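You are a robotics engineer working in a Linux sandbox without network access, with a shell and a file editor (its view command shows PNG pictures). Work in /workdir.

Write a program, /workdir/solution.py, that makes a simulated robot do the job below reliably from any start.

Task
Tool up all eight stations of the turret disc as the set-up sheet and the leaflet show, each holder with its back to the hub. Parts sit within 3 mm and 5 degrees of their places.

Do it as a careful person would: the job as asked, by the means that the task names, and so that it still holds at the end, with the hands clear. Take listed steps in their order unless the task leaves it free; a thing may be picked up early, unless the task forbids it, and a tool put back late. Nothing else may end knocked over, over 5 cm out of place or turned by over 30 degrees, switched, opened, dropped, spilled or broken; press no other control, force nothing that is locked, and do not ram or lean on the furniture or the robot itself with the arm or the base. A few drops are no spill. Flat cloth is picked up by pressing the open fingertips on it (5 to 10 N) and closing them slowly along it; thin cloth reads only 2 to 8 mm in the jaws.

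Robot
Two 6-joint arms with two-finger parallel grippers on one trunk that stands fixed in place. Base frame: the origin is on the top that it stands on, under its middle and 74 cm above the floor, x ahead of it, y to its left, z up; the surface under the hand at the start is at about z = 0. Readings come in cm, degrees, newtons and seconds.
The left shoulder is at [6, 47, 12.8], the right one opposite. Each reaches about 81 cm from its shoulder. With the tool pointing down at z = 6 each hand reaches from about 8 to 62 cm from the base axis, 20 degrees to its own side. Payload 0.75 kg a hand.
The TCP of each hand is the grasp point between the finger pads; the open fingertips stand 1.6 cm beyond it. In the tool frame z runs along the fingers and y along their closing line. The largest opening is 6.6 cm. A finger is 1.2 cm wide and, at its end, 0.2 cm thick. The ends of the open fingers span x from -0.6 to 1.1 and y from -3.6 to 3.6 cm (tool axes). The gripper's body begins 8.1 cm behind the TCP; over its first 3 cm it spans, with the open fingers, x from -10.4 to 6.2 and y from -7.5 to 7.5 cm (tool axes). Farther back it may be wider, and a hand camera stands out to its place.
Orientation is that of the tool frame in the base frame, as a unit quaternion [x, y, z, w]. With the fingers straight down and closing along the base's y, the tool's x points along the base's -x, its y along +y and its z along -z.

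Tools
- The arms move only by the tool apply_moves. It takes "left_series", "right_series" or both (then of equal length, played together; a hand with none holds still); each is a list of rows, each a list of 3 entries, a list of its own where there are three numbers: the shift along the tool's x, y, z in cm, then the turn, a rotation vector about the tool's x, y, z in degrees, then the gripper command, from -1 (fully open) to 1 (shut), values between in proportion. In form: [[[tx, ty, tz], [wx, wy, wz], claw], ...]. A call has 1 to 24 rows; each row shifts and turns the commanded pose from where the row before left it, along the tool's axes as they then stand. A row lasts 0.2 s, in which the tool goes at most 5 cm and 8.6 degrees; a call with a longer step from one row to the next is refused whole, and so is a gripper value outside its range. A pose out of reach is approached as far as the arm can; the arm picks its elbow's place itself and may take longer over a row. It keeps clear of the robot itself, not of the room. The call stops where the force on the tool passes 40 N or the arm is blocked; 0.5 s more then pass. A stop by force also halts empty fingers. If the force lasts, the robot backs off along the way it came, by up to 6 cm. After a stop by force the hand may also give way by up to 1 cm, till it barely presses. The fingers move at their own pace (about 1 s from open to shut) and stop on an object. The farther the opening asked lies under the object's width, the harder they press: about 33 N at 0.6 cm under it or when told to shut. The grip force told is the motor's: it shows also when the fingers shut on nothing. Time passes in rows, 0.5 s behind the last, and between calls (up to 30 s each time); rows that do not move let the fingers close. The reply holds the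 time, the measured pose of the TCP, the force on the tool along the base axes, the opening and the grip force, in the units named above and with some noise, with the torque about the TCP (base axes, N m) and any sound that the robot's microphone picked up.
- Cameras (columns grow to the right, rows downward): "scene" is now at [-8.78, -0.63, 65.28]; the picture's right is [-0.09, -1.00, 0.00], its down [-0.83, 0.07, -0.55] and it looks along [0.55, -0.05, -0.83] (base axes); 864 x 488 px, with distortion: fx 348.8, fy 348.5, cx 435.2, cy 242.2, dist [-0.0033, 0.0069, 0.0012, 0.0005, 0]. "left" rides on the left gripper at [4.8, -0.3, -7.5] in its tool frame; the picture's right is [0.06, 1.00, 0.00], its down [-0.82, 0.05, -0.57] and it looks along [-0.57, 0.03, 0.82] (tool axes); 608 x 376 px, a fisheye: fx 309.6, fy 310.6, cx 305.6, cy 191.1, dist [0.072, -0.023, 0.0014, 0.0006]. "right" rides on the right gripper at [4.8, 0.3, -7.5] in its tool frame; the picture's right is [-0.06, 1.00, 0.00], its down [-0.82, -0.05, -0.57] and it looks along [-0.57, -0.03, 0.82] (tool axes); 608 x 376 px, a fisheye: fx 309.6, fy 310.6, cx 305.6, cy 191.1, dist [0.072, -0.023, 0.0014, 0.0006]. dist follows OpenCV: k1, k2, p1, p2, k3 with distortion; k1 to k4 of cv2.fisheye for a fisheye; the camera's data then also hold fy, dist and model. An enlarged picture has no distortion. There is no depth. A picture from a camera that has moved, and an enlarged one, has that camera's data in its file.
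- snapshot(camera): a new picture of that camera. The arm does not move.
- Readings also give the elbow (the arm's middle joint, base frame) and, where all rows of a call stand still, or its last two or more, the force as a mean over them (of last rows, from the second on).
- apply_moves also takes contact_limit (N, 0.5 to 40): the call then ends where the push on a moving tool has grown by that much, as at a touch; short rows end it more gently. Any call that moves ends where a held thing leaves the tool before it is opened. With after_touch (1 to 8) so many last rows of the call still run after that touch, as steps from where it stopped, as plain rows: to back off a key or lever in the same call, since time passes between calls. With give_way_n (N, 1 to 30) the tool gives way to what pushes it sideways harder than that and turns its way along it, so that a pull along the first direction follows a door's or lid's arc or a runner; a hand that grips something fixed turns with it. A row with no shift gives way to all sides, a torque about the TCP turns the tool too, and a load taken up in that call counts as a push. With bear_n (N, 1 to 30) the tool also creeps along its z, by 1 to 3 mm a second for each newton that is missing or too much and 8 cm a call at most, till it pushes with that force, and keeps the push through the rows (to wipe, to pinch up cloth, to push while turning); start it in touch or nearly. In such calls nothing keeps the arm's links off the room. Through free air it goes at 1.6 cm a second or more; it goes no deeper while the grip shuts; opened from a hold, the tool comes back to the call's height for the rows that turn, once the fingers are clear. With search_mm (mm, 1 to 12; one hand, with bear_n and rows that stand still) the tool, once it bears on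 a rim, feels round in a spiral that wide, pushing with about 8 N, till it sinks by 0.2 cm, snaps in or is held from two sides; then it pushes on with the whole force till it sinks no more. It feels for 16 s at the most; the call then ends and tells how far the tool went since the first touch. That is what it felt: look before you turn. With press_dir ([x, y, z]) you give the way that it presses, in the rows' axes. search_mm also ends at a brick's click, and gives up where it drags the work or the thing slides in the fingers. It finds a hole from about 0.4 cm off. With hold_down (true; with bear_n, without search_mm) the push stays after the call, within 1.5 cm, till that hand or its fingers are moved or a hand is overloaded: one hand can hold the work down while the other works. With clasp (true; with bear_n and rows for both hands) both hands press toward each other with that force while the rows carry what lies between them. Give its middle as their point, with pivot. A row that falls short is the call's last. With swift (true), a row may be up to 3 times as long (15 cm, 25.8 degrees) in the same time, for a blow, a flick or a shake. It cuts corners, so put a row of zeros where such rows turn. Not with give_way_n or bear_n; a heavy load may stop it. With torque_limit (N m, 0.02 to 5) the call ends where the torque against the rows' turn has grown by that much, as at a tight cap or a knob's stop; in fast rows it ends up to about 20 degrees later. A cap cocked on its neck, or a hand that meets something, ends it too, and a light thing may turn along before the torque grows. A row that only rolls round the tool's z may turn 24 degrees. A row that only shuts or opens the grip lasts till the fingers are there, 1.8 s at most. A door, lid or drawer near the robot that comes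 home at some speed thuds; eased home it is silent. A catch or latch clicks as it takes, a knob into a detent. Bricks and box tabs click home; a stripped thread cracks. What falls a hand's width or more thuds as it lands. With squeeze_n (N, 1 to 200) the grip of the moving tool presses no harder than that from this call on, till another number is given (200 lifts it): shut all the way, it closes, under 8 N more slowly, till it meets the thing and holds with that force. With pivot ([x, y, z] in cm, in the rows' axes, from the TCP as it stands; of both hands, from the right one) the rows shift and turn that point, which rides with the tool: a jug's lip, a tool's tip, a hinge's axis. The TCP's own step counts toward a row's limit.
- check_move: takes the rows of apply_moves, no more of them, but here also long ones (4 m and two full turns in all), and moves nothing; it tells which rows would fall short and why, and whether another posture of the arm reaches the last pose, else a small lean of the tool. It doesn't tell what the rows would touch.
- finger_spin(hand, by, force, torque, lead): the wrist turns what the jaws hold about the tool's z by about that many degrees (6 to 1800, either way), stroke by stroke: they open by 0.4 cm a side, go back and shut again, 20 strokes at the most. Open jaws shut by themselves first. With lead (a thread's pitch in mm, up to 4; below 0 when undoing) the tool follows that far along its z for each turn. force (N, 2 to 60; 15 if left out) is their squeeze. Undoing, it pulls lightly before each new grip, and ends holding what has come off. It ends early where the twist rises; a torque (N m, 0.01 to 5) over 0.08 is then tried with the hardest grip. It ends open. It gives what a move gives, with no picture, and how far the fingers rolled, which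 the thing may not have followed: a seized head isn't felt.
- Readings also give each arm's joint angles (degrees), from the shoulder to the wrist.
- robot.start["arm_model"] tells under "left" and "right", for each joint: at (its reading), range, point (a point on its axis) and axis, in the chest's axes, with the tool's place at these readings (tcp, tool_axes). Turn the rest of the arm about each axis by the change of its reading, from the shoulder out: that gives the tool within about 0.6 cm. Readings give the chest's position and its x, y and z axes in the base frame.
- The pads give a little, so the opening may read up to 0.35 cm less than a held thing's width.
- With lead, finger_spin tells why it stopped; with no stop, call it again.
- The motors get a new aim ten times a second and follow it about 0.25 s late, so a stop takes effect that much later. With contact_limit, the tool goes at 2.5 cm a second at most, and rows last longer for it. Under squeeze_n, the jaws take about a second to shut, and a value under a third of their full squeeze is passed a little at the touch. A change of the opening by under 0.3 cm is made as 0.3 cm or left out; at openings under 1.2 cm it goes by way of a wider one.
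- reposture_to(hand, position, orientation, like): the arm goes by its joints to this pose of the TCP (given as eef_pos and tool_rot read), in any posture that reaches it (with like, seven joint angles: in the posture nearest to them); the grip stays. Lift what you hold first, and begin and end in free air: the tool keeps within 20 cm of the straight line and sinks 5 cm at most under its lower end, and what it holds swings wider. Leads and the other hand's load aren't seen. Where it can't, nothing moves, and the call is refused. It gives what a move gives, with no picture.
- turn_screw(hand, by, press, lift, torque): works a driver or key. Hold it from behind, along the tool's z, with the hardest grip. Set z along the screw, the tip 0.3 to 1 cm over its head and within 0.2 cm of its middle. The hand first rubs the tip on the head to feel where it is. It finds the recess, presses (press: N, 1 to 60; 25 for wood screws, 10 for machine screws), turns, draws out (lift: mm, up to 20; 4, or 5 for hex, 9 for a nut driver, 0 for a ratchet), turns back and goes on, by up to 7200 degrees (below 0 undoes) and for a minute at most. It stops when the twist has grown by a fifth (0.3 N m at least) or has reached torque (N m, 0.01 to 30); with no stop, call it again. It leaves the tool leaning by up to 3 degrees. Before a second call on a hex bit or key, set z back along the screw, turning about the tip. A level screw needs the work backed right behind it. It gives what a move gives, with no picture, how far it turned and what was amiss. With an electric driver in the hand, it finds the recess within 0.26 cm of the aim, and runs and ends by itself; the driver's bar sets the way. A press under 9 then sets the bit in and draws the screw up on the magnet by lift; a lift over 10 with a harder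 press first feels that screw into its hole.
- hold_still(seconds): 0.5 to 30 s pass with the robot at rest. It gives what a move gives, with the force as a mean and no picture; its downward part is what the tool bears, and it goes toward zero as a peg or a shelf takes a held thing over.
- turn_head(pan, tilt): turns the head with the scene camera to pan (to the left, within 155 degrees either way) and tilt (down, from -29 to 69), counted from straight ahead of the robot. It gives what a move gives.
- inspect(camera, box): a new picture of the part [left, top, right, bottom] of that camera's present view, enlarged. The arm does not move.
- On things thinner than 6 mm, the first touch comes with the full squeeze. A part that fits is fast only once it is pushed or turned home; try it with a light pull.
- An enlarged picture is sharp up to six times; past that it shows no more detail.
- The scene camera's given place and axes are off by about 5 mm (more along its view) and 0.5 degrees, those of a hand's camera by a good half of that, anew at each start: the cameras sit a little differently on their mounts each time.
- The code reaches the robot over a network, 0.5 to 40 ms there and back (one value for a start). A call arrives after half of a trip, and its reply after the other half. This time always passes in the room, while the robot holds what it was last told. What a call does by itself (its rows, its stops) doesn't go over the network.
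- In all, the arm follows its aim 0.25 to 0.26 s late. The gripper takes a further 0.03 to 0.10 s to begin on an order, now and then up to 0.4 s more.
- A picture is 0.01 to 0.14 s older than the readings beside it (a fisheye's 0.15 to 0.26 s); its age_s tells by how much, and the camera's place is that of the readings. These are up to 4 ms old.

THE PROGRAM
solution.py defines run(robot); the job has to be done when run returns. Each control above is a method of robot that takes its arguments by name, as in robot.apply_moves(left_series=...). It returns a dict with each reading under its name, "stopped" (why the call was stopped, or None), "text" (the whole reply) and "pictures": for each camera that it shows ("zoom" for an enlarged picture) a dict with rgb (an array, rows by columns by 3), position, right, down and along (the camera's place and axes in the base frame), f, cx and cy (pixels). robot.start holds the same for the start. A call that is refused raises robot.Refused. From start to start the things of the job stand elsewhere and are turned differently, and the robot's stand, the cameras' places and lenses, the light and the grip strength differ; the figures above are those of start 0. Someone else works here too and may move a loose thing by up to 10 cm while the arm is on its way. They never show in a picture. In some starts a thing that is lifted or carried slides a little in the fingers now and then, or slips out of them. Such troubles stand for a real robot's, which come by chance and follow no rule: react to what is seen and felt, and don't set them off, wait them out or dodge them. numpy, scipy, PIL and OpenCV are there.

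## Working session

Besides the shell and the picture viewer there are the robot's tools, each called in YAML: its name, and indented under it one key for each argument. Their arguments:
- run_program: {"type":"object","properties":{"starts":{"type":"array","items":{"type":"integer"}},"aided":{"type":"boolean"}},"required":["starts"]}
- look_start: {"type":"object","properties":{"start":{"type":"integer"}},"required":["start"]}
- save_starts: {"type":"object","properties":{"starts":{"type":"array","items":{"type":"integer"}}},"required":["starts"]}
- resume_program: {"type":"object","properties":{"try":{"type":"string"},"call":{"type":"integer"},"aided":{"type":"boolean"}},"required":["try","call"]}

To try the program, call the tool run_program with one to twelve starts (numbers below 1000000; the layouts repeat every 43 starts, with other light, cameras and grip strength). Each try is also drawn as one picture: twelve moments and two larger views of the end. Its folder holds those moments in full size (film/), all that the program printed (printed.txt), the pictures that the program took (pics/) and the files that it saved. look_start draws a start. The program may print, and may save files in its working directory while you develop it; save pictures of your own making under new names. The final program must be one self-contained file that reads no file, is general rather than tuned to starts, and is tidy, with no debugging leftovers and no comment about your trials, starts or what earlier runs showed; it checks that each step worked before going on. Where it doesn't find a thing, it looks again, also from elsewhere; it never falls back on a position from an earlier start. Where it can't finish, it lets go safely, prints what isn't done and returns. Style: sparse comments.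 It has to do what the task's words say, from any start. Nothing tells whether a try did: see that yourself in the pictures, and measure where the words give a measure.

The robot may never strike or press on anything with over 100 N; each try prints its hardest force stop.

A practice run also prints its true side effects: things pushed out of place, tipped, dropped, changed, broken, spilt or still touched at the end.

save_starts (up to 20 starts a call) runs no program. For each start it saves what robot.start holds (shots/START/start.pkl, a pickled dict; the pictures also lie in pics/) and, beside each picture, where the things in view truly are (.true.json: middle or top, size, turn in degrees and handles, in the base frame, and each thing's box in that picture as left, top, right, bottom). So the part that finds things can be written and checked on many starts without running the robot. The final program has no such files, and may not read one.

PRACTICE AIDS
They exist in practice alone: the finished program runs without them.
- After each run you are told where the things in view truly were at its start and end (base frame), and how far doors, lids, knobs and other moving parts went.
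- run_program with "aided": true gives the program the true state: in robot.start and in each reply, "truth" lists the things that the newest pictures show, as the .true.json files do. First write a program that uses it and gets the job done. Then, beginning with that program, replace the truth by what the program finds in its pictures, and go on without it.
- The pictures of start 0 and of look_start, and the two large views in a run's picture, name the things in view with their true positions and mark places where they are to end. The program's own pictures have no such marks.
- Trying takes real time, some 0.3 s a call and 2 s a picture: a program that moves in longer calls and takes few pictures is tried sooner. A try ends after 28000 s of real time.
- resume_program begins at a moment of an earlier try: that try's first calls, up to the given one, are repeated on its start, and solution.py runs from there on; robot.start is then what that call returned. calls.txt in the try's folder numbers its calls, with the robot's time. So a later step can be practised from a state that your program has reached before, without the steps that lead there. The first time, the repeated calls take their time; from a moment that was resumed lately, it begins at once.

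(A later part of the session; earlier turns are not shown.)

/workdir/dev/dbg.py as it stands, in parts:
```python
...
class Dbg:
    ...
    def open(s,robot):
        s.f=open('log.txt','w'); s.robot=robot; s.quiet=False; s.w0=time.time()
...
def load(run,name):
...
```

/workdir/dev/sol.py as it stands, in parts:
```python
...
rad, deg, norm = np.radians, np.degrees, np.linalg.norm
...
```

```bash
cd /workdir; cat runs/013_start0/log.txt | cut -c1-170; tail -qn1 runs/013_*/log.txt
```

```text
[  10 c9 p1]   sight disc 0.64 410 [-0.46 -2.05 -1.09  0.06  0.03  0.15]
[  10 c9 p1]   cal rms 0.07 [35.1  -5.21  0.15]
[  20 c13 p2]   sight disc 0.7 398 [-1.7   0.24  0.12  0.    0.04 -0.07]
[  20 c13 p2]   cal rms 0.15 [31.79 -5.71 -0.02]
[  23 c16 p3]   sight disc 0.73 322 [ 0.09  0.07  0.16 -0.   -0.01  0.01]
[  23 c16 p3]   cal rms 0.19 [31.54 -5.67 -0.02]
[  31 c20 p4]   sight disc 0.71 436 [-0.13  0.01  0.06  0.    0.   -0.  ]
[  31 c20 p4]   cal rms 0.18 [31.46 -5.7  -0.03]
[  34 c23 p5]   sight disc 0.69 489 [-0.    0.07 -0.02  0.    0.01  0.  ]
[  34 c23 p5]   cal rms 0.25 [31.64 -5.84 -0.02]
[  34 c23 p5]   triangle [0.93 0.65 0.7  0.83 0.63 0.82 0.71 0.65]
[  37 c26 p6]   sight holder rack 0.5 281 [ 0.63  0.22 -0.18 -0.    0.01 -0.02]
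[  37 c26 p6]   cal rms 0.27 [31.72 -5.92 -0.02 30.4  23.29 -0.02]
[  42 c32 p8]   survey left 287 [176 141  21]
[  45 c35 p9]   survey left 190 [119 167  52]
[  48 c38 p10]   survey left 186 [ 77 164  97]
[  52 c41 p11]   survey left 162 [ 57 147 134]
[  52 c41 p11]   sight disc 0.66 439 [-0.03  0.16 -0.   -0.   -0.01 -0.  ]
[  52 c41 p11]   sight holder rack 0.56 174 [ 0.06  0.01 -0.04 -0.    0.01 -0.01]
[  54 c44 p12]   survey left 102 [ 46 134 158]
[  57 c47 p13]   survey left 89 [ 40 108 190]
[  60 c50 p14]   survey left 69 [ 35  63 240]
[  60 c50 p14]   sight holder rack 0.59 108 [-0.   -0.1  -0.07 -0.01 -0.01 -0.  ]
[  63 c53 p15]   survey left 62 [ 22  65 251]
[  67 c56 p16]   survey left 54 [ 13  60 265]
[  67 c56 p16]   cal rms 0.37 [31.67 -5.82 -0.02 30.37 23.29 -0.02]
[  76 c61 p17]   sight disc 0.63 366 [ 0.89  1.73 -0.73  0.02 -0.04  0.12]
[  76 c61 p17]   cal rms 0.36 [32.25 -5.69 -0.01 30.63 23.41 -0.01]
[  88 c66 p18]   sight disc 0.69 357 [ 0.5   0.81  0.27 -0.01 -0.02  0.01]
[  88 c66 p18]   cal rms 0.36 [32.26 -5.39 -0.01 30.62 23.7  -0.01]
[  92 c69 p19]   sight disc 0.69 390 [ 0.16  0.26  0.18  0.01 -0.01 -0.01]
[  92 c69 p19]   cal rms 0.35 [32.23 -5.36 -0.01 30.61 23.73 -0.01]
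[ 102 c73 p20]   sight disc 0.68 343 [-0.02 -0.18 -0.16 -0.01 -0.   -0.01]
[ 102 c73 p20]   cal rms 0.36 [32.21 -5.34 -0.01 30.6  23.75 -0.01]
[ 109 c77 p21]   sight disc 0.66 471 [ 0.18 -0.1   0.05 -0.   -0.    0.  ]
[ 109 c77 p21]   cal rms 0.35 [32.25 -5.34 -0.01 30.62 23.75 -0.01]
[ 111 c80 p22]   sight tool rack 0.65 210 [-0.46  0.12 -0.04 -0.   -0.01 -0.01]
[ 111 c80 p22]   cal rms 0.34 [ 32.25  -5.34  -0.01  30.62  23.75  -0.01  28.76 -36.21  -0.01]
[ 116 c86 p24]   survey right 283 [134 194  19]
[ 119 c89 p25]   survey right 177 [ 97 204  46]
[ 121 c92 p26]   survey right 157 [ 66 167 114]
[ 125 c95 p27]   survey right 153 [ 39 145 163]
[ 125 c95 p27]   sight disc 0.68 279 [-0.11  0.13 -0.07  0.01 -0.    0.  ]
[ 127 c98 p28]   survey right 84 [ 33 117 197]
[ 127 c98 p28]   sight disc 0.72 336 [-0.12  0.13 -0.13  0.    0.    0.  ]
[ 129 c101 p29]   survey right 68 [ 26  81 240]
[ 132 c104 p30]   survey right 66 [ 12  78 257]
[ 132 c104 p30]   sight tool rack 0.69 111 [ 0.01  0.04  0.05  0.    0.01 -0.  ]
[ 135 c107 p31]   survey right 44 [  7  59 281]
[ 138 c110 p32]   survey right 30 [  2  51 294]
[ 138 c110 p32]   cal rms 0.34 [ 32.2   -5.37  -0.01  30.6   23.72  -0.01  28.74 -36.34  -0.01]
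[ 144 c113 p32] end: wall 198 cpu 5 MB 162
[ 144 c113 p32] end: wall 198 cpu 5 MB 162
[ 153 c113 p32] end: wall 241 cpu 5 MB 157
[ 147 c111 p32] end: wall 233 cpu 5 MB 167
[ 138 c104 p30] end: wall 194 cpu 5 MB 172
[ 153 c112 p32] end: wall 243 cpu 5 MB 165
[ 144 c110 p32] end: wall 237 cpu 5 MB 172
```

```bash
cd /workdir; wc -l src/*; tail -4 runs/013_start16/log.txt; tail -5 runs/013_start16/calls.txt; grep -h "check_move\|no way\|triangle" runs/013_*/log.txt | cut -c1-200; cd dev; python3 - <<'E'
from sol import *
import pickle
r=pickle.load(open('../runs/013_start16/rec.pkl','rb'))
for x in r[-3:]: print(x[1],deg(x[2]),deg(x[3]),deg(x[6]))
E
ls ../runs/013_start16/film
```

```text
  200 src/a_geometry.py
  137 src/b_models.py
  258 src/c_arm.py
  150 src/d_vision.py
  303 src/e_cell.py
    7 src/z_run.py
 1055 total
[ 130 c96 p28]   survey right 69 [ 17  63 264]
[ 132 c99 p29]   survey right 34 [ 10  58 276]
[ 134 c102 p30]   survey right 30 [  7  44 293]
[ 138 c104 p30] end: wall 194 cpu 5 MB 172
100 131.9 s check_move
101 134.4 s apply_moves
102 134.4 s inspect
103 134.5 s check_move
104 137.6 s apply_moves
[  34 c23 p5]   triangle [0.93 0.65 0.7  0.83 0.63 0.82 0.71 0.65]
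[  37 c23 p5]   triangle [0.85 0.64 0.68 0.8  0.63 0.77 0.69 0.64]
[  36 c23 p5]   triangle [0.95 0.65 0.71 0.84 0.63 0.83 0.71 0.65]
[  39 c23 p5]   triangle [0.95 0.65 0.71 0.84 0.64 0.83 0.72 0.65]
[  40 c23 p5]   triangle [0.94 0.65 0.7  0.82 0.63 0.83 0.71 0.64]
[  36 c23 p5]   triangle [0.95 0.65 0.71 0.83 0.63 0.83 0.7  0.65]
right [ -9.15   4.12  92.61  37.35  81.91 126.81] [-11.83   0.71  91.24   1.22 106.2  137.89] [-11.69   0.87  90.98   1.33 106.39 137.82]
right [-11.69   0.87  90.98   1.33 106.39 137.82] [-32.62 -21.63 113.13   1.62 101.9  111.63] [-32.53 -21.56 112.65   1.63 102.04 111.86]
right [-32.53 -21.56 112.65   1.63 102.04 111.86] [ -1.72 -40.06 131.7   25.35 107.09 143.54] [ -1.96 -40.55 131.49  25.12 107.27 143.56]
00_0s.png
01_18s.png
02_31s.png
03_42s.png
04_55s.png
05_67s.png
06_72s.png
07_87s.png
08_99s.png
09_111s.png
10_127s.png
11_138s.png
```

```bash
cd /workdir; ls; wc -l src/*; cat build.py; cat src/a_geometry.py src/b_models.py
```

```text
build.py
dev
pics
runs
shots
solution.py
src
start0
tmp
  200 src/a_geometry.py
  137 src/b_models.py
  258 src/c_arm.py
  150 src/d_vision.py
  303 src/e_cell.py
    7 src/z_run.py
 1055 total
import glob,re,sys
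src=''.join(open(f).read() for f in sorted(glob.glob('/workdir/src/*.py')))
if 'final' in sys.argv:
    out=[l for l in src.split('\n') if not re.match(r'\s*dbg[.(]',l)]
    open('/workdir/solution.py','w').write('\n'.join(out)); compile('\n'.join(out),'solution','exec')
else:
    open('/workdir/dev/sol.py','w').write(src.replace('import itertools\n','import itertools; from dbg import dbg\n',1))
    if 'lib' not in sys.argv: open('/workdir/solution.py','w').write('''import os,sys,shutil; os.environ['OPENBLAS_NUM_THREADS']='1'; sys.path.insert(0,'/workdir/dev')
import sol
from dbg import dbg,Spy
def run(robot):
    shutil.copy(sol.__file__,'sol_used.py'); robot=Spy(robot); dbg.open(robot)
    try: sol.run(robot)
    finally: dbg.close()
''')
"""Tools up the turret disc. Lengths are in cm and angles in radians, unless a name says degrees."""
import functools
import itertools

import cv2
import numpy as np
from scipy.optimize import least_squares
from scipy.spatial import ConvexHull
from scipy.spatial.transform import Rotation

rad, deg, norm = np.radians, np.degrees, np.linalg.norm
X, Y, Z = np.eye(3)


class Trouble(Exception):
    """A step did not go as planned."""


# ---------------------------------------------------------------- poses

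def pose(R=np.eye(3), p=(0, 0, 0)):
    R, p = np.asarray(R), np.asarray(p, float)
    T = np.zeros(np.broadcast_shapes(R.shape[:-2], p.shape[:-1]) + (4, 4))
    T[..., :3, :3], T[..., :3, 3], T[..., 3, 3] = R, p, 1
    return T


def shift(p):
    return pose(p=p)


def inv(T):
    R = T[..., :3, :3].swapaxes(-1, -2)
    return pose(R, -(R @ T[..., :3, 3:])[..., 0])


def move(T, P):
    P = np.asarray(P, float)
    if P.ndim == 1:
        return T[..., :3, :3] @ P + T[..., :3, 3]
    return P @ T[..., :3, :3].swapaxes(-1, -2) + T[..., None, :3, 3]


def turn(axis, angle):
    angle = np.asarray(angle, float)
    i, j = (axis + 1) % 3, (axis + 2) % 3
    R = np.zeros(angle.shape + (3, 3))
    R[..., axis, axis] = 1
    R[..., i, i] = R[..., j, j] = np.cos(angle)
    R[..., j, i] = np.sin(angle)
    R[..., i, j] = -R[..., j, i]
    return R


rx, ry, rz = (functools.partial(turn, axis) for axis in range(3))


def twist(d):
    d = np.asarray(d, float)
    return pose(Rotation.from_rotvec(d[..., 3:]).as_matrix(), d[..., :3])


def untwist(T):
    return np.concatenate([T[..., :3, 3], Rotation.from_matrix(T[..., :3, :3]).as_rotvec()], -1)


def flat(x, y, yaw):
    return pose(rz(yaw), [x, y, 0])


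def yaw_of(T):
    return np.arctan2(T[1, 0], T[0, 0])


def unit(v):
    return v / (norm(v, axis=-1, keepdims=True) + 1e-12)


# ---------------------------------------------------------------- shapes

FAR = 3.0  # clearances are not told apart beyond this


def polygon(radius, sides, z):
    a = (np.arange(sides) + 0.5) * 2 * np.pi / sides
    return np.c_[radius * np.cos(a), radius * np.sin(a), np.full(sides, z)]


def rectangle(x0, x1, y0, y1, z):
    return np.array([[x0, y0, z], [x1, y0, z], [x1, y1, z], [x0, y1, z]], float)


def along(a, b, step):
    n = max(2, round(norm(b - a) / step))
    return a + np.outer((np.arange(n) + 0.5) / n, b - a)


class Shape:
    """Convex solids, for clearance and occlusion, and the edges that a camera sees of them."""

    def __init__(self, step=0.25, skin_step=0.7):
        self.step, self.skin_step = step, skin_step
        self.hulls, self.corners, self.drums, self.marks = [], [], [], []
        self.skin = np.zeros((0, 3))

    def line(self, a, b):
        P = along(a, b, self.step)
        self.marks.append(np.c_[P, np.tile(unit(b - a), (len(P), 1)), P])

    def loop(self, P):
        for a, b in zip(P, np.roll(P, 1, 0)):
            self.line(a, b)

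    def ring(self, centre, radius, axis=2, sunk=0.0):
        n = max(8, round(2 * np.pi * radius / self.step))
        a = 2 * np.pi * (np.arange(n)[:, None] + 0.5) / n
        u, v, w = np.roll(np.eye(3), -axis - 1, 0)
        P = centre + radius * (np.cos(a) * u + np.sin(a) * v)
        self.marks.append(np.c_[P - sunk * w, np.cos(a) * v - np.sin(a) * u, P])

    def loft(self, *sections, edges=True):
        self.corners.append(np.vstack(sections))
        planes = ConvexHull(self.corners[-1]).equations
        self.hulls.append(planes[np.unique(planes.round(4), axis=0, return_index=True)[1]])
        ends = [(a, b) for P in (sections[0], sections[-1]) for a, b in zip(P, np.roll(P, 1, 0))]
        sides = [(a, b) for P, Q in zip(sections, sections[1:]) for a, b in zip(P, Q)]
        long = [along(a, b, self.skin_step) for a, b in ends + sides if norm(b - a) > 1.2 * self.skin_step]
        self.skin = np.vstack([self.skin, *sections, *long])
        for a, b in (ends + sides) * edges:
            self.line(a, b)

    def box(self, x0, x1, y0, y1, z0, z1, edges=True):
        self.loft(rectangle(x0, x1, y0, y1, z0), rectangle(x0, x1, y0, y1, z1), edges=edges)

    def drum(self, radius, z0, z1):
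        self.loft(polygon(radius, 12, z0), polygon(radius, 12, z1), edges=False)
        self.drums.append((radius, z0, z1))
        self.ring(z0 * Z, radius)
        self.ring(z1 * Z, radius)

    def done(self):
        most = max(map(len, self.hulls))
        planes = np.stack([h[np.arange(most) % len(h)] for h in self.hulls], 1).astype(np.float32)
        self.normals, self.offsets = planes[..., :3], planes[..., 3:]
        low, high = self.skin.min(0), self.skin.max(0)
        self.mid, self.half = (low + high) / 2, (high - low) / 2
        self.radius = norm(self.skin - self.mid, axis=1).max()
        self.marks = np.vstack(self.marks) if self.marks else np.zeros((0, 9))
        return self

    def edges(self, eye):
        """Rows of: a point, its edge's direction, and the point to test for being hidden."""
        rows = [self.marks]
        for radius, z0, z1 in self.drums:
            spread = np.arccos(min(1, radius / max(np.hypot(*eye[:2]), 1e-6)))
            for a in np.arctan2(eye[1], eye[0]) + np.array([-spread, spread]):
                foot = radius * np.array([np.cos(a), np.sin(a), 0])
                P = along(foot + z0 * Z, foot + z1 * Z, self.step)
                rows.append(np.c_[P, np.tile(Z, (len(P), 1)), P])
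        return np.vstack(rows)

    def _over_planes(self, V):
        return (self.normals.reshape(-1, 3) @ V.T.astype(np.float32)).reshape(*self.normals.shape[:2], len(V))

    def distance(self, P, far=FAR):
        near = (np.abs(P - self.mid) < self.half + far).all(-1)
        d = np.full(near.shape, far)
        if near.any():
            d[near] = np.minimum((self._over_planes(P[near]) + self.offsets).max(0).min(0), far)
        return d

    def hides(self, eye, P, grow=-0.02):
        start = self._over_planes(eye[None]) + self.offsets - grow
        rate = self._over_planes(P - eye)
        t = -start / np.where(np.abs(rate) < 1e-9, 1e-9, rate)
        enter = np.where(rate <= -1e-9, t, 0).max(0).clip(0)
        leave = np.where(rate > -1e-9, t, 1).min(0).clip(None, 1)
        return (enter < leave).any(0)


def clearance(a, poses, b, T):
    """How far shape a, at each of the poses, stays from shape b at T."""
    A = inv(T) @ poses
    gap = np.full(len(A), FAR)
    near = norm(np.maximum(np.abs(move(A, a.mid) - b.mid) - b.half, 0), axis=1) < a.radius + FAR
    if near.any():
        A = A[near]
        gap[near] = np.minimum(b.distance(move(A, a.skin)).min(1), a.distance(move(inv(A), b.skin)).min(1))
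    return gap


class Thing:
    def __init__(self, shape, T):
        self.shape, self.T = shape, T


def block(*bounds):
    s = Shape(skin_step=3)
    s.box(*bounds, edges=False)
    return s.done()


# ---------------------------------------------------------------- the work place

DISC_TOP, HUB_TOP, RACK_TOP, STATION_RADIUS = 7.0, 7.86, 3.59, 9.41
TRIANGLE = np.array([[-1.58, 0, HUB_TOP + 0.02], [0.78, 1.18, HUB_TOP + 0.02], [0.78, -1.18, HUB_TOP + 0.02]])
HOLDER_HOLES = [(x, y, 0.95) for x in (-7, 0, 7) for y in (-4, 5.5)]
TOOL_HOLES = [(-3.5, 9, 0.97), (-3.5, 3, 0.97), (3.5, 9, 1.17), (3.5, 3, 1.17)]
DRILL_HOLES = [(-3.5, -3), (3.5, -3), (3.5, -9)]


def station(number):
    """A part's frame at that station, in the disc's frame, whose -x points to station 1."""
    R = rz(np.pi + (number - 1) * np.pi / 4)
    return pose(R, R[:, 0] * STATION_RADIUS + DISC_TOP * Z)


def disc_shape():
    s = Shape(0.6, 1.0)
    for apothem, z0, z1 in ((12.78, 2.95, DISC_TOP), (7.465, DISC_TOP, HUB_TOP)):
        s.loft(*(polygon(apothem / np.cos(np.pi / 8), 8, z) for z in (z0, z1)))
    s.box(-9.93, 9.93, -9.93, 9.93, 0, 1.0)
    s.box(-3, 3, -12.7, 12.7, 0, 2.95, edges=False)
    s.step = 0.4
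    for k in range(8):
        s.ring(station(k)[:3, 3], 0.96)
        s.ring(station(k)[:3, 0] * 2.6 + 7.93 * Z, 0.45)
    return s.done()


def rack_shape(half_x, half_y, holes):
    s = Shape(0.6, 1.0)
    s.box(-half_x, half_x, -half_y, half_y, 0, RACK_TOP)
    s.step = 0.3
    for x, y, radius in holes:
        s.ring(np.array([x, y, RACK_TOP]), radius)
    return s.done()


def stand_shape():
    s = Shape(1.0, 2.0)
    foot, ridge = rectangle(-9.65, 9.65, -21, 21, 0), rectangle(-0.1, 0.1, -21, 21, 26.5)
    s.loft(foot, ridge, edges=False)
    s.loop(np.array([foot[0], foot[3], ridge[3], ridge[0]]))
    return s.done()


def post_shape(*tiers):
    s = Shape(skin_step=2.5)
    for radius, z0, z1 in tiers:
        s.loft(polygon(radius, 8, z0), polygon(radius, 8, z1), edges=False)
    return s.done()


def add_fingers(s, gap):
    sections = [(1.6, -0.58, 0.58, 0.22), (-1, -1.4, 1.4, 1.3), (-3.2, -2.1, 2.2, 2.2), (-5.3, -2.7, 3, 2.6),
                (-8.1, -2.3, 2.3, 2.9)]
    for side in (1, -1):
        s.loft(*(rectangle(x0, x1, side * gap / 2, side * (gap / 2 + t), z) for z, x0, x1, t in sections), edges=False)
    return s


@functools.lru_cache(None)
def fingers_shape(gap):
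    return add_fingers(Shape(skin_step=3), gap).done()


@functools.lru_cache(None)
def _gripper_shape(gap):
    s = add_fingers(Shape(skin_step=0.9), gap)
    s.skin_step = 1.6
    for bounds in ((-3.3, 3.3, -7.6, 7.6, -11.3, -8), (2.5, 6.3, -1.3, 1.3, -9.6, -7.2),
                   (-10.5, -2, -2.5, 2.5, -15, -9.5), (-3.3, 3.3, -3.3, 3.3, -22, -11.3)):
        s.box(*bounds, edges=False)
    return s.done()


def gripper_shape(gap):
    return _gripper_shape(round(gap * 5) / 5)


DISC = disc_shape()
HOLDER_RACK = rack_shape(10.5, 9.5, HOLDER_HOLES)
TOOL_RACK = rack_shape(6.5, 12, TOOL_HOLES)
STAND = stand_shape()
HEAD_POST = post_shape((6, 0, 3), (3.5, 3, 60))
ARM_BASE = post_shape((11.5, 0, 2), (7.5, 2, 16))
BASE_PLATE = post_shape((11.5, 0, 2))
LINK = block(-1, 31, -3.5, 3.5, -3.5, 3.5)


# ---------------------------------------------------------------- the parts
# A part's frame lies on its axis where it sits on its seat, with z up and x to its front.

def black_holder_shape():
    s = Shape()
    s.box(-1.78, 2.58, -1.78, 1.78, 0.02, 2.98)
    s.box(2.58, 5.22, -0.585, 0.585, 1.13, 2.32)
    s.loft(*(np.array([[4.45, 0, z], [5.05, 0.49, z], [5.83, 0, z], [5.05, -0.49, z]]) for z in (2.32, 2.66)))
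    s.drum(0.8, -2.86, 0)
    for x in (-0.435, 1.374):
        s.ring(np.array([x, 0, 3.16]), 0.43)
    return s.done()


BORE_X, BORE_Z, SET_SCREWS = 0.3, 3.6, np.array([[2.73, 0, 1.34], [2.73, 0, 2.63]])


def silver_holder_shape():
    s = Shape()
    s.box(-1.79, 2.59, -1.79, 1.79, 0.01, BORE_Z)
    s.drum(0.8, -2.86, 0)
    s.ring(np.array([BORE_X, 0, BORE_Z]), 1.15)
    s.ring(np.array([BORE_X, 0, BORE_Z]), 1.03, sunk=0.1)
    for centre in SET_SCREWS:
        s.ring(centre, 0.35, axis=0)
    return s.done()


def stopper_shape():
    s = Shape()
    s.drum(1.5, 0.05, 1.65)
    s.ring(1.8 * Z, 1.3)
    s.drum(0.8, -2.86, 0.05)
    return s.done()


SLEEVE_TOP = 1.2


def sleeve_shape():
    s = Shape(0.2)
    s.drum(1.35, 0.02, SLEEVE_TOP)
    s.drum(0.99, -2.5, 0.02)
    s.ring(SLEEVE_TOP * Z, 0.74)
    s.ring(SLEEVE_TOP * Z, 0.626, sunk=0.13)
    return s.done()
```

```bash
cd /workdir; cat src/c_arm.py
```

```text
# ---------------------------------------------------------------- the arms

UPPER_ARM, FOREARM, HAND = np.array([5.955, 0, 30.0]), 30.0, 19.97
MAX_GAP = 6.6
TOOL_IN_WRIST = ry(np.pi / 2)


def chain(q):
    """The elbow, the wrist, the forearm's axes and the tool's pose, from the shoulder."""
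    upper = rz(q[..., 0]) @ ry(q[..., 1])
    elbow = upper @ UPPER_ARM
    fore = upper @ ry(q[..., 2] - np.pi / 2)
    wrist = elbow + FOREARM * fore[..., 0]
    R = fore @ rx(q[..., 3]) @ ry(q[..., 4]) @ rx(q[..., 5]) @ TOOL_IN_WRIST
    return elbow, wrist, fore, pose(R, wrist + HAND * R[..., 2])


def joints_for(T):
    """The inverse of chain, with the elbow up and the wrist bent; NaN where out of reach."""
    w = T[..., :3, 3] - HAND * T[..., :3, 2]
    waist, r, z = np.arctan2(w[..., 1], w[..., 0]), np.hypot(w[..., 0], w[..., 1]), w[..., 2]
    upper, d = norm(UPPER_ARM), np.hypot(r, z)
    with np.errstate(invalid="ignore"):
        rise = np.arctan2(z, r) + np.arccos((upper ** 2 + d ** 2 - FOREARM ** 2) / (2 * upper * d))
    shoulder = np.arctan2(UPPER_ARM[2], UPPER_ARM[0]) - rise
    pitch = -np.arctan2(z - upper * np.sin(rise), r - upper * np.cos(rise))
    M = (rz(waist) @ ry(pitch)).swapaxes(-1, -2) @ T[..., :3, :3] @ TOOL_IN_WRIST.T
    return np.stack([waist, shoulder, pitch - shoulder + np.pi / 2, np.arctan2(M[..., 1, 0], -M[..., 2, 0]),
                     np.arccos(M[..., 0, 0].clip(-1, 1)), np.arctan2(M[..., 0, 1], M[..., 0, 2])], -1)


def gravity(q):
    """The arm's weight as a torque on each joint, roughly in N m."""
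    elbow, wrist, fore, T = chain(q)
    hand = wrist + 9 * T[..., :3, 2]
    bend = (fore @ rx(q[..., 3]))[..., 1]

    def torque(moment, axis):
        return 0.098 * (moment[..., 0] * axis[..., 1] - moment[..., 1] * axis[..., 0])

    none = np.zeros(q.shape[:-1])
    return np.stack([none, torque(0.96 * elbow + 0.4 * wrist + 0.9 * hand, fore[..., 1]),
                     torque(0.4 * wrist + 0.9 * hand - 1.3 * elbow, fore[..., 1]),
                     torque(0.9 * (hand - wrist), fore[..., 0]), torque(0.9 * (hand - wrist), bend), none], -1)


def camera_pose(picture):
    R = np.column_stack([picture["right"], picture["down"], picture["along"]])
    return pose(Rotation.from_matrix(R).as_matrix(), picture["position"])


def segment_distance(P, a, b):
    d, P = (b - a)[:, None], P - a[:, None]
    t = ((P * d).sum(-1) / (d * d).sum(-1)).clip(0, 1)
    return norm(P - t[..., None] * d, axis=-1).min(1)


class Lag:
    """Learns how far each joint stays behind its command: by sag, and by friction against its last way."""

    def __init__(self):
        self.weights = rad([[0, 0, 0.17, 0], [0, -0.1, 0.25, 0.07], [0, -0.05, 0.25, 0.04],
                            [0, 0, 0.15, 0], [0, 0, 0.17, 0], [0, 0, 0.12, 0]])
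        self.cov = np.tile(np.diag(rad([0.3, 0.1, 0.1, 0.04]) ** 2), (6, 1, 1))

    @staticmethod
    def terms(q, way):
        load = gravity(q)
        return np.stack([np.ones_like(load), load, way, way * np.abs(load)], -1)

    def __call__(self, q, way):
        return (self.terms(q, way) * self.weights).sum(-1)

    def learn(self, q, way, lag, travel):
        self.cov[:, 0, 0] += rad(0.03) ** 2 + rad(0.1) ** 2 * min(travel, 1)
        for j, terms in enumerate(self.terms(q, way)):
            miss = lag[j] - terms @ self.weights[j]
            spread = self.cov[j] @ terms
            total = terms @ spread + rad(0.1) ** 2 + miss ** 2 / 9
            self.weights[j] += spread * miss / total
            self.cov[j] -= np.outer(spread, spread) / total


class Arm:
    # The error model: joint offsets, joint flex under load, the base's shift, the camera's shift and turn.
    ERROR_SPREAD = np.r_[rad([5] * 6), rad([0.01, 0.3, 0.5, 1, 1, 0.01]), [0.7] * 3, [0.35] * 3, rad([0.4] * 3)]

    def __init__(self, robot, name):
        self.robot, self.name, self.side = robot, name, 1 if name == "left" else -1
        self.shoulder = robot.start["chest position"] + np.array(robot.start["arm_model"][name]["point"][1])
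        self.limits = rad([[-75.5, 62] if self.side > 0 else [-62, 75.5], [-80, 66], [24, 152],
                           [-165, 165], [14, 118], [-168, 168]])
        self.error, self.lag, self.way = np.zeros(21), Lag(), np.zeros(6)
        self.load, self.grip, self.claw = None, None, -1.0
        self.read(robot.start)
        self.aim = self.nominal(self.q)
        self.lens = {key: value for key, value in robot.start["pictures"][name].items() if key != "rgb"}
        self.size = np.array(robot.start["pictures"][name]["rgb"].shape[1::-1])
        self.mount = inv(self.aim) @ camera_pose(self.lens)

    def read(self, reply):
        R = Rotation.from_quat(reply[self.name + "_tool_rot"]).as_matrix()
        self.q = joints_for(pose(R, reply[self.name + "_eef_pos"] - self.shoulder))
        self.gap = reply[self.name + "_finger_gap"]
        self.force = np.array(reply[self.name + "_wrist_force"])

    def nominal(self, q):
        return shift(self.shoulder) @ chain(q)[3]

    def tool(self, q=None, error=None):
        """Where the tool truly is at these joint readings."""
        q, e = self.q if q is None else q, self.error if error is None else error
        return shift(e[12:15]) @ self.nominal(q + e[:6] + e[6:12] * gravity(q))

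    def camera(self, q=None, error=None):
        return self.tool(q, error) @ twist((self.error if error is None else error)[15:]) @ self.mount

    def solve(self, T):
        """The joint readings that truly put the tool at T; NaN where it can't get there."""
        q = joints_for(shift(-self.shoulder - self.error[12:15]) @ T) - self.error[:6]
        q = q - self.error[6:12] * gravity(q)
        q = (q + np.pi) % (2 * np.pi) - np.pi
        return np.where(((q > self.limits[:, 0]) & (q < self.limits[:, 1])).all(-1, keepdims=True), q, np.nan)

    def bodies(self, q=None, gap=None):
        """The gripper and the two links, as things."""
        q = self.q if q is None else q
        elbow, wrist, fore, _ = chain(q)
        upper = np.column_stack([unit(elbow), fore[:, 1], np.cross(unit(elbow), fore[:, 1])])
        return [Thing(gripper_shape(self.gap if gap is None else gap), self.tool(q)),
                Thing(LINK, pose(upper, self.shoulder)), Thing(LINK, pose(fore, self.shoulder + elbow))]

    def clearance(self, q, things, gap, load=None):
        """The room left at each posture: to the things, the table and the arm itself. load: (shape, its grip)."""
        T, hand = self.tool(q), gripper_shape(gap)
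        elbow, wrist, _, nominal = chain(q)
        room = np.full(len(q), FAR)
        for shape, poses in [(hand, T)] + ([(load[0], T @ inv(load[1]))] if load else []):
            room = np.minimum(room, (poses[:, 2, :3] @ shape.skin.T).min(1) + poses[:, 2, 3])
            for thing in things:
                room = np.minimum(room, clearance(shape, poses, thing.shape, thing.T))
        t = np.linspace(0, 1, 7)[:, None]
        links = self.shoulder + np.concatenate([(elbow[:, None] * t)[:, 4:], (elbow + 0)[:, None] * (1 - t)
                                                + wrist[:, None] * t], 1)
        for thing in things:
            if move(thing.T, thing.shape.mid)[2] + thing.shape.radius > 12:
                room = np.minimum(room, thing.shape.distance(move(inv(thing.T), links), FAR + 4).min(1) - 4)
        P = move(nominal, hand.skin[hand.skin[:, 2] > -15.1][::3])
        own = np.min([np.maximum(np.hypot(P[..., 0], P[..., 1]) - 10.3, P[..., 2] - 4).min(1),
                      segment_distance(P, 0 * elbow, elbow) - 6.5,
                      segment_distance(P, elbow, wrist + 0.15 * (elbow - wrist)) - 3], 0)
        return np.where(own > 0, room, np.minimum(room, own))

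    def rows(self, aims):
        steps = untwist(inv(np.concatenate([self.aim[None], aims[:-1]])) @ aims)
        return [[d[:3].tolist(), deg(d[3:]).tolist(), self.claw] for d in steps]

    def allowed(self, path):
        """Asks the robot whether it can follow this path."""
        path = self.paced([self.q, *path], 3.5)
        path = path[np.linspace(0, len(path) - 1, min(24, len(path))).astype(int)]
        try:
            reply = self.robot.check_move(**{self.name + "_series": self.rows(self.nominal(path))})
        except self.robot.Refused:
            return True
        dbg("   check_move:", reply["text"][:150]) if "fall short" in reply["text"] else 0
        return "fall short" not in reply["text"]

    def paced(self, path, speed):
        """One posture a row along the path, at up to that many cm a row, easing in and out."""
        path = np.array(path)
        dense = np.vstack([path[:1]] + [np.linspace(a, b, int(np.abs(b - a).max() / 0.03) + 2)[1:]
                                        for a, b in zip(path, path[1:])])
        T = self.nominal(dense)
        d = untwist(inv(T[:-1]) @ T[1:])
        done = np.r_[0, np.cumsum(np.maximum(norm(d[:, :3], axis=1) / speed, norm(d[:, 3:], axis=1) / rad(7)) + 1e-9)]
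        count = int(done[-1] + min(done[-1], 2.3)) + 1
        ease = np.minimum(np.minimum(np.arange(count), np.arange(count)[::-1]) * 0.35 + 0.25, 1)
        at = np.cumsum(ease) / ease.sum() * done[-1]
        return np.stack([np.interp(at, done, joint) for joint in dense.T], 1)

    def send(self, aims):
        for first in range(0, len(aims), 24):
            batch = aims[first:first + 24]
            reply = self.robot.apply_moves(**{self.name + "_series": self.rows(batch)})
            self.read(reply)
            self.aim = batch[-1]
            short = [key for key in reply if "out of reach" in key]
            if reply["stopped"] or short:
                self.aim, self.way = self.nominal(self.q), np.zeros(6)
                raise Trouble(f"the {self.name} arm stopped: {reply['stopped'] or reply[short[0]]}")

    def follow(self, path, speed=3.5, free=True):
        """Goes through these postures, commanding beyond each by the lag that is to be expected."""
        start, path = self.q, self.paced([self.q, *path], speed)
        ways, turned = [], start
        for q in path:
            moved = np.abs(q - turned) > rad(0.04)
            self.way, turned = np.where(moved, np.sign(q - turned), self.way), np.where(moved, q, turned)
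            ways.append(self.way)
        commands = path + self.lag(path, np.array(ways))
        aims = [self.aim]
        for T in self.nominal(commands):
            d = untwist(inv(aims[-1]) @ T)
            parts = int(max(norm(d[:3]) / 4.9, norm(d[3:]) / rad(8.5))) + 1
            aims += [aims[-1] @ twist(d * k / parts) for k in range(1, parts + 1)]
        self.send(np.array(aims[1:] + aims[-1:]))
        dbg.data("follow", self.name, start, path[-1], commands[-1], self.way, self.q, self.force, free)
        if free:
            self.lag.learn(self.q, self.way, commands[-1] - self.q, np.abs(self.q - start).sum())

    def line(self, T, speed=1.0, free=True):
        A = self.tool()
        d = untwist(inv(A) @ T)
        q = self.solve(A @ twist(np.linspace(0, 1, int(norm(d[:3])) + 2)[1:, None] * d))
        if np.isnan(q[-1, 0]) or np.abs(q[-1] - self.q).max() > 1.5:
            raise Trouble(f"the {self.name} arm can't go on in a straight line")
        self.follow(q[~np.isnan(q[:, 0])], speed, free)

    def settle(self, T, point, within):
        """Corrects the tool's pose until this point of the tool is that near to where it should be."""
        for _ in range(5):
            if norm(move(self.tool(), point) - move(T, point)) < within:
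                break
            self.line(T)

    def relax(self):
        self.way = np.zeros(6)
        self.follow([self.q], free=False)

    def jaws(self, gap):
        self.claw = float(np.clip(1 - 2 * gap / MAX_GAP, -1, 1))
        self.send(self.aim[None])

    def sync(self):
        """Commands the present pose outright, so that the rows count from a known pose."""
        T = self.nominal(self.q)
        try:
            self.read(self.robot.reposture_to(hand=self.name, position=T[:3, 3].tolist(),
                                              orientation=Rotation.from_matrix(T[:3, :3]).as_quat().tolist()))
            self.aim = T
        except self.robot.Refused:
            pass

    def look(self, target, radius):
        """An enlarged picture of the ball of that radius round the target."""
        p = move(inv(self.camera()), target)
        angle, k = np.arctan2(np.hypot(*p[:2]), p[2]), self.lens["dist"]
        bent = angle * (1 + sum(k[i] * angle ** (2 * i + 2) for i in range(4)))
        centre = self.lens["f"] * bent * unit(p[:2]) + [self.lens["cx"], self.lens["cy"]]
        centre = centre.clip(20, self.size - 20)
        half = np.minimum(self.lens["f"] * np.arctan(radius / norm(p)), np.minimum(centre, self.size - centre))
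        box = np.r_[centre - half, centre + half].astype(int).tolist()
        picture = self.robot.inspect(camera=self.name, box=box)["pictures"]["zoom"]
        q = joints_for(shift(-self.shoulder) @ camera_pose(picture) @ inv(self.mount))
        return View(picture, self, q)
```

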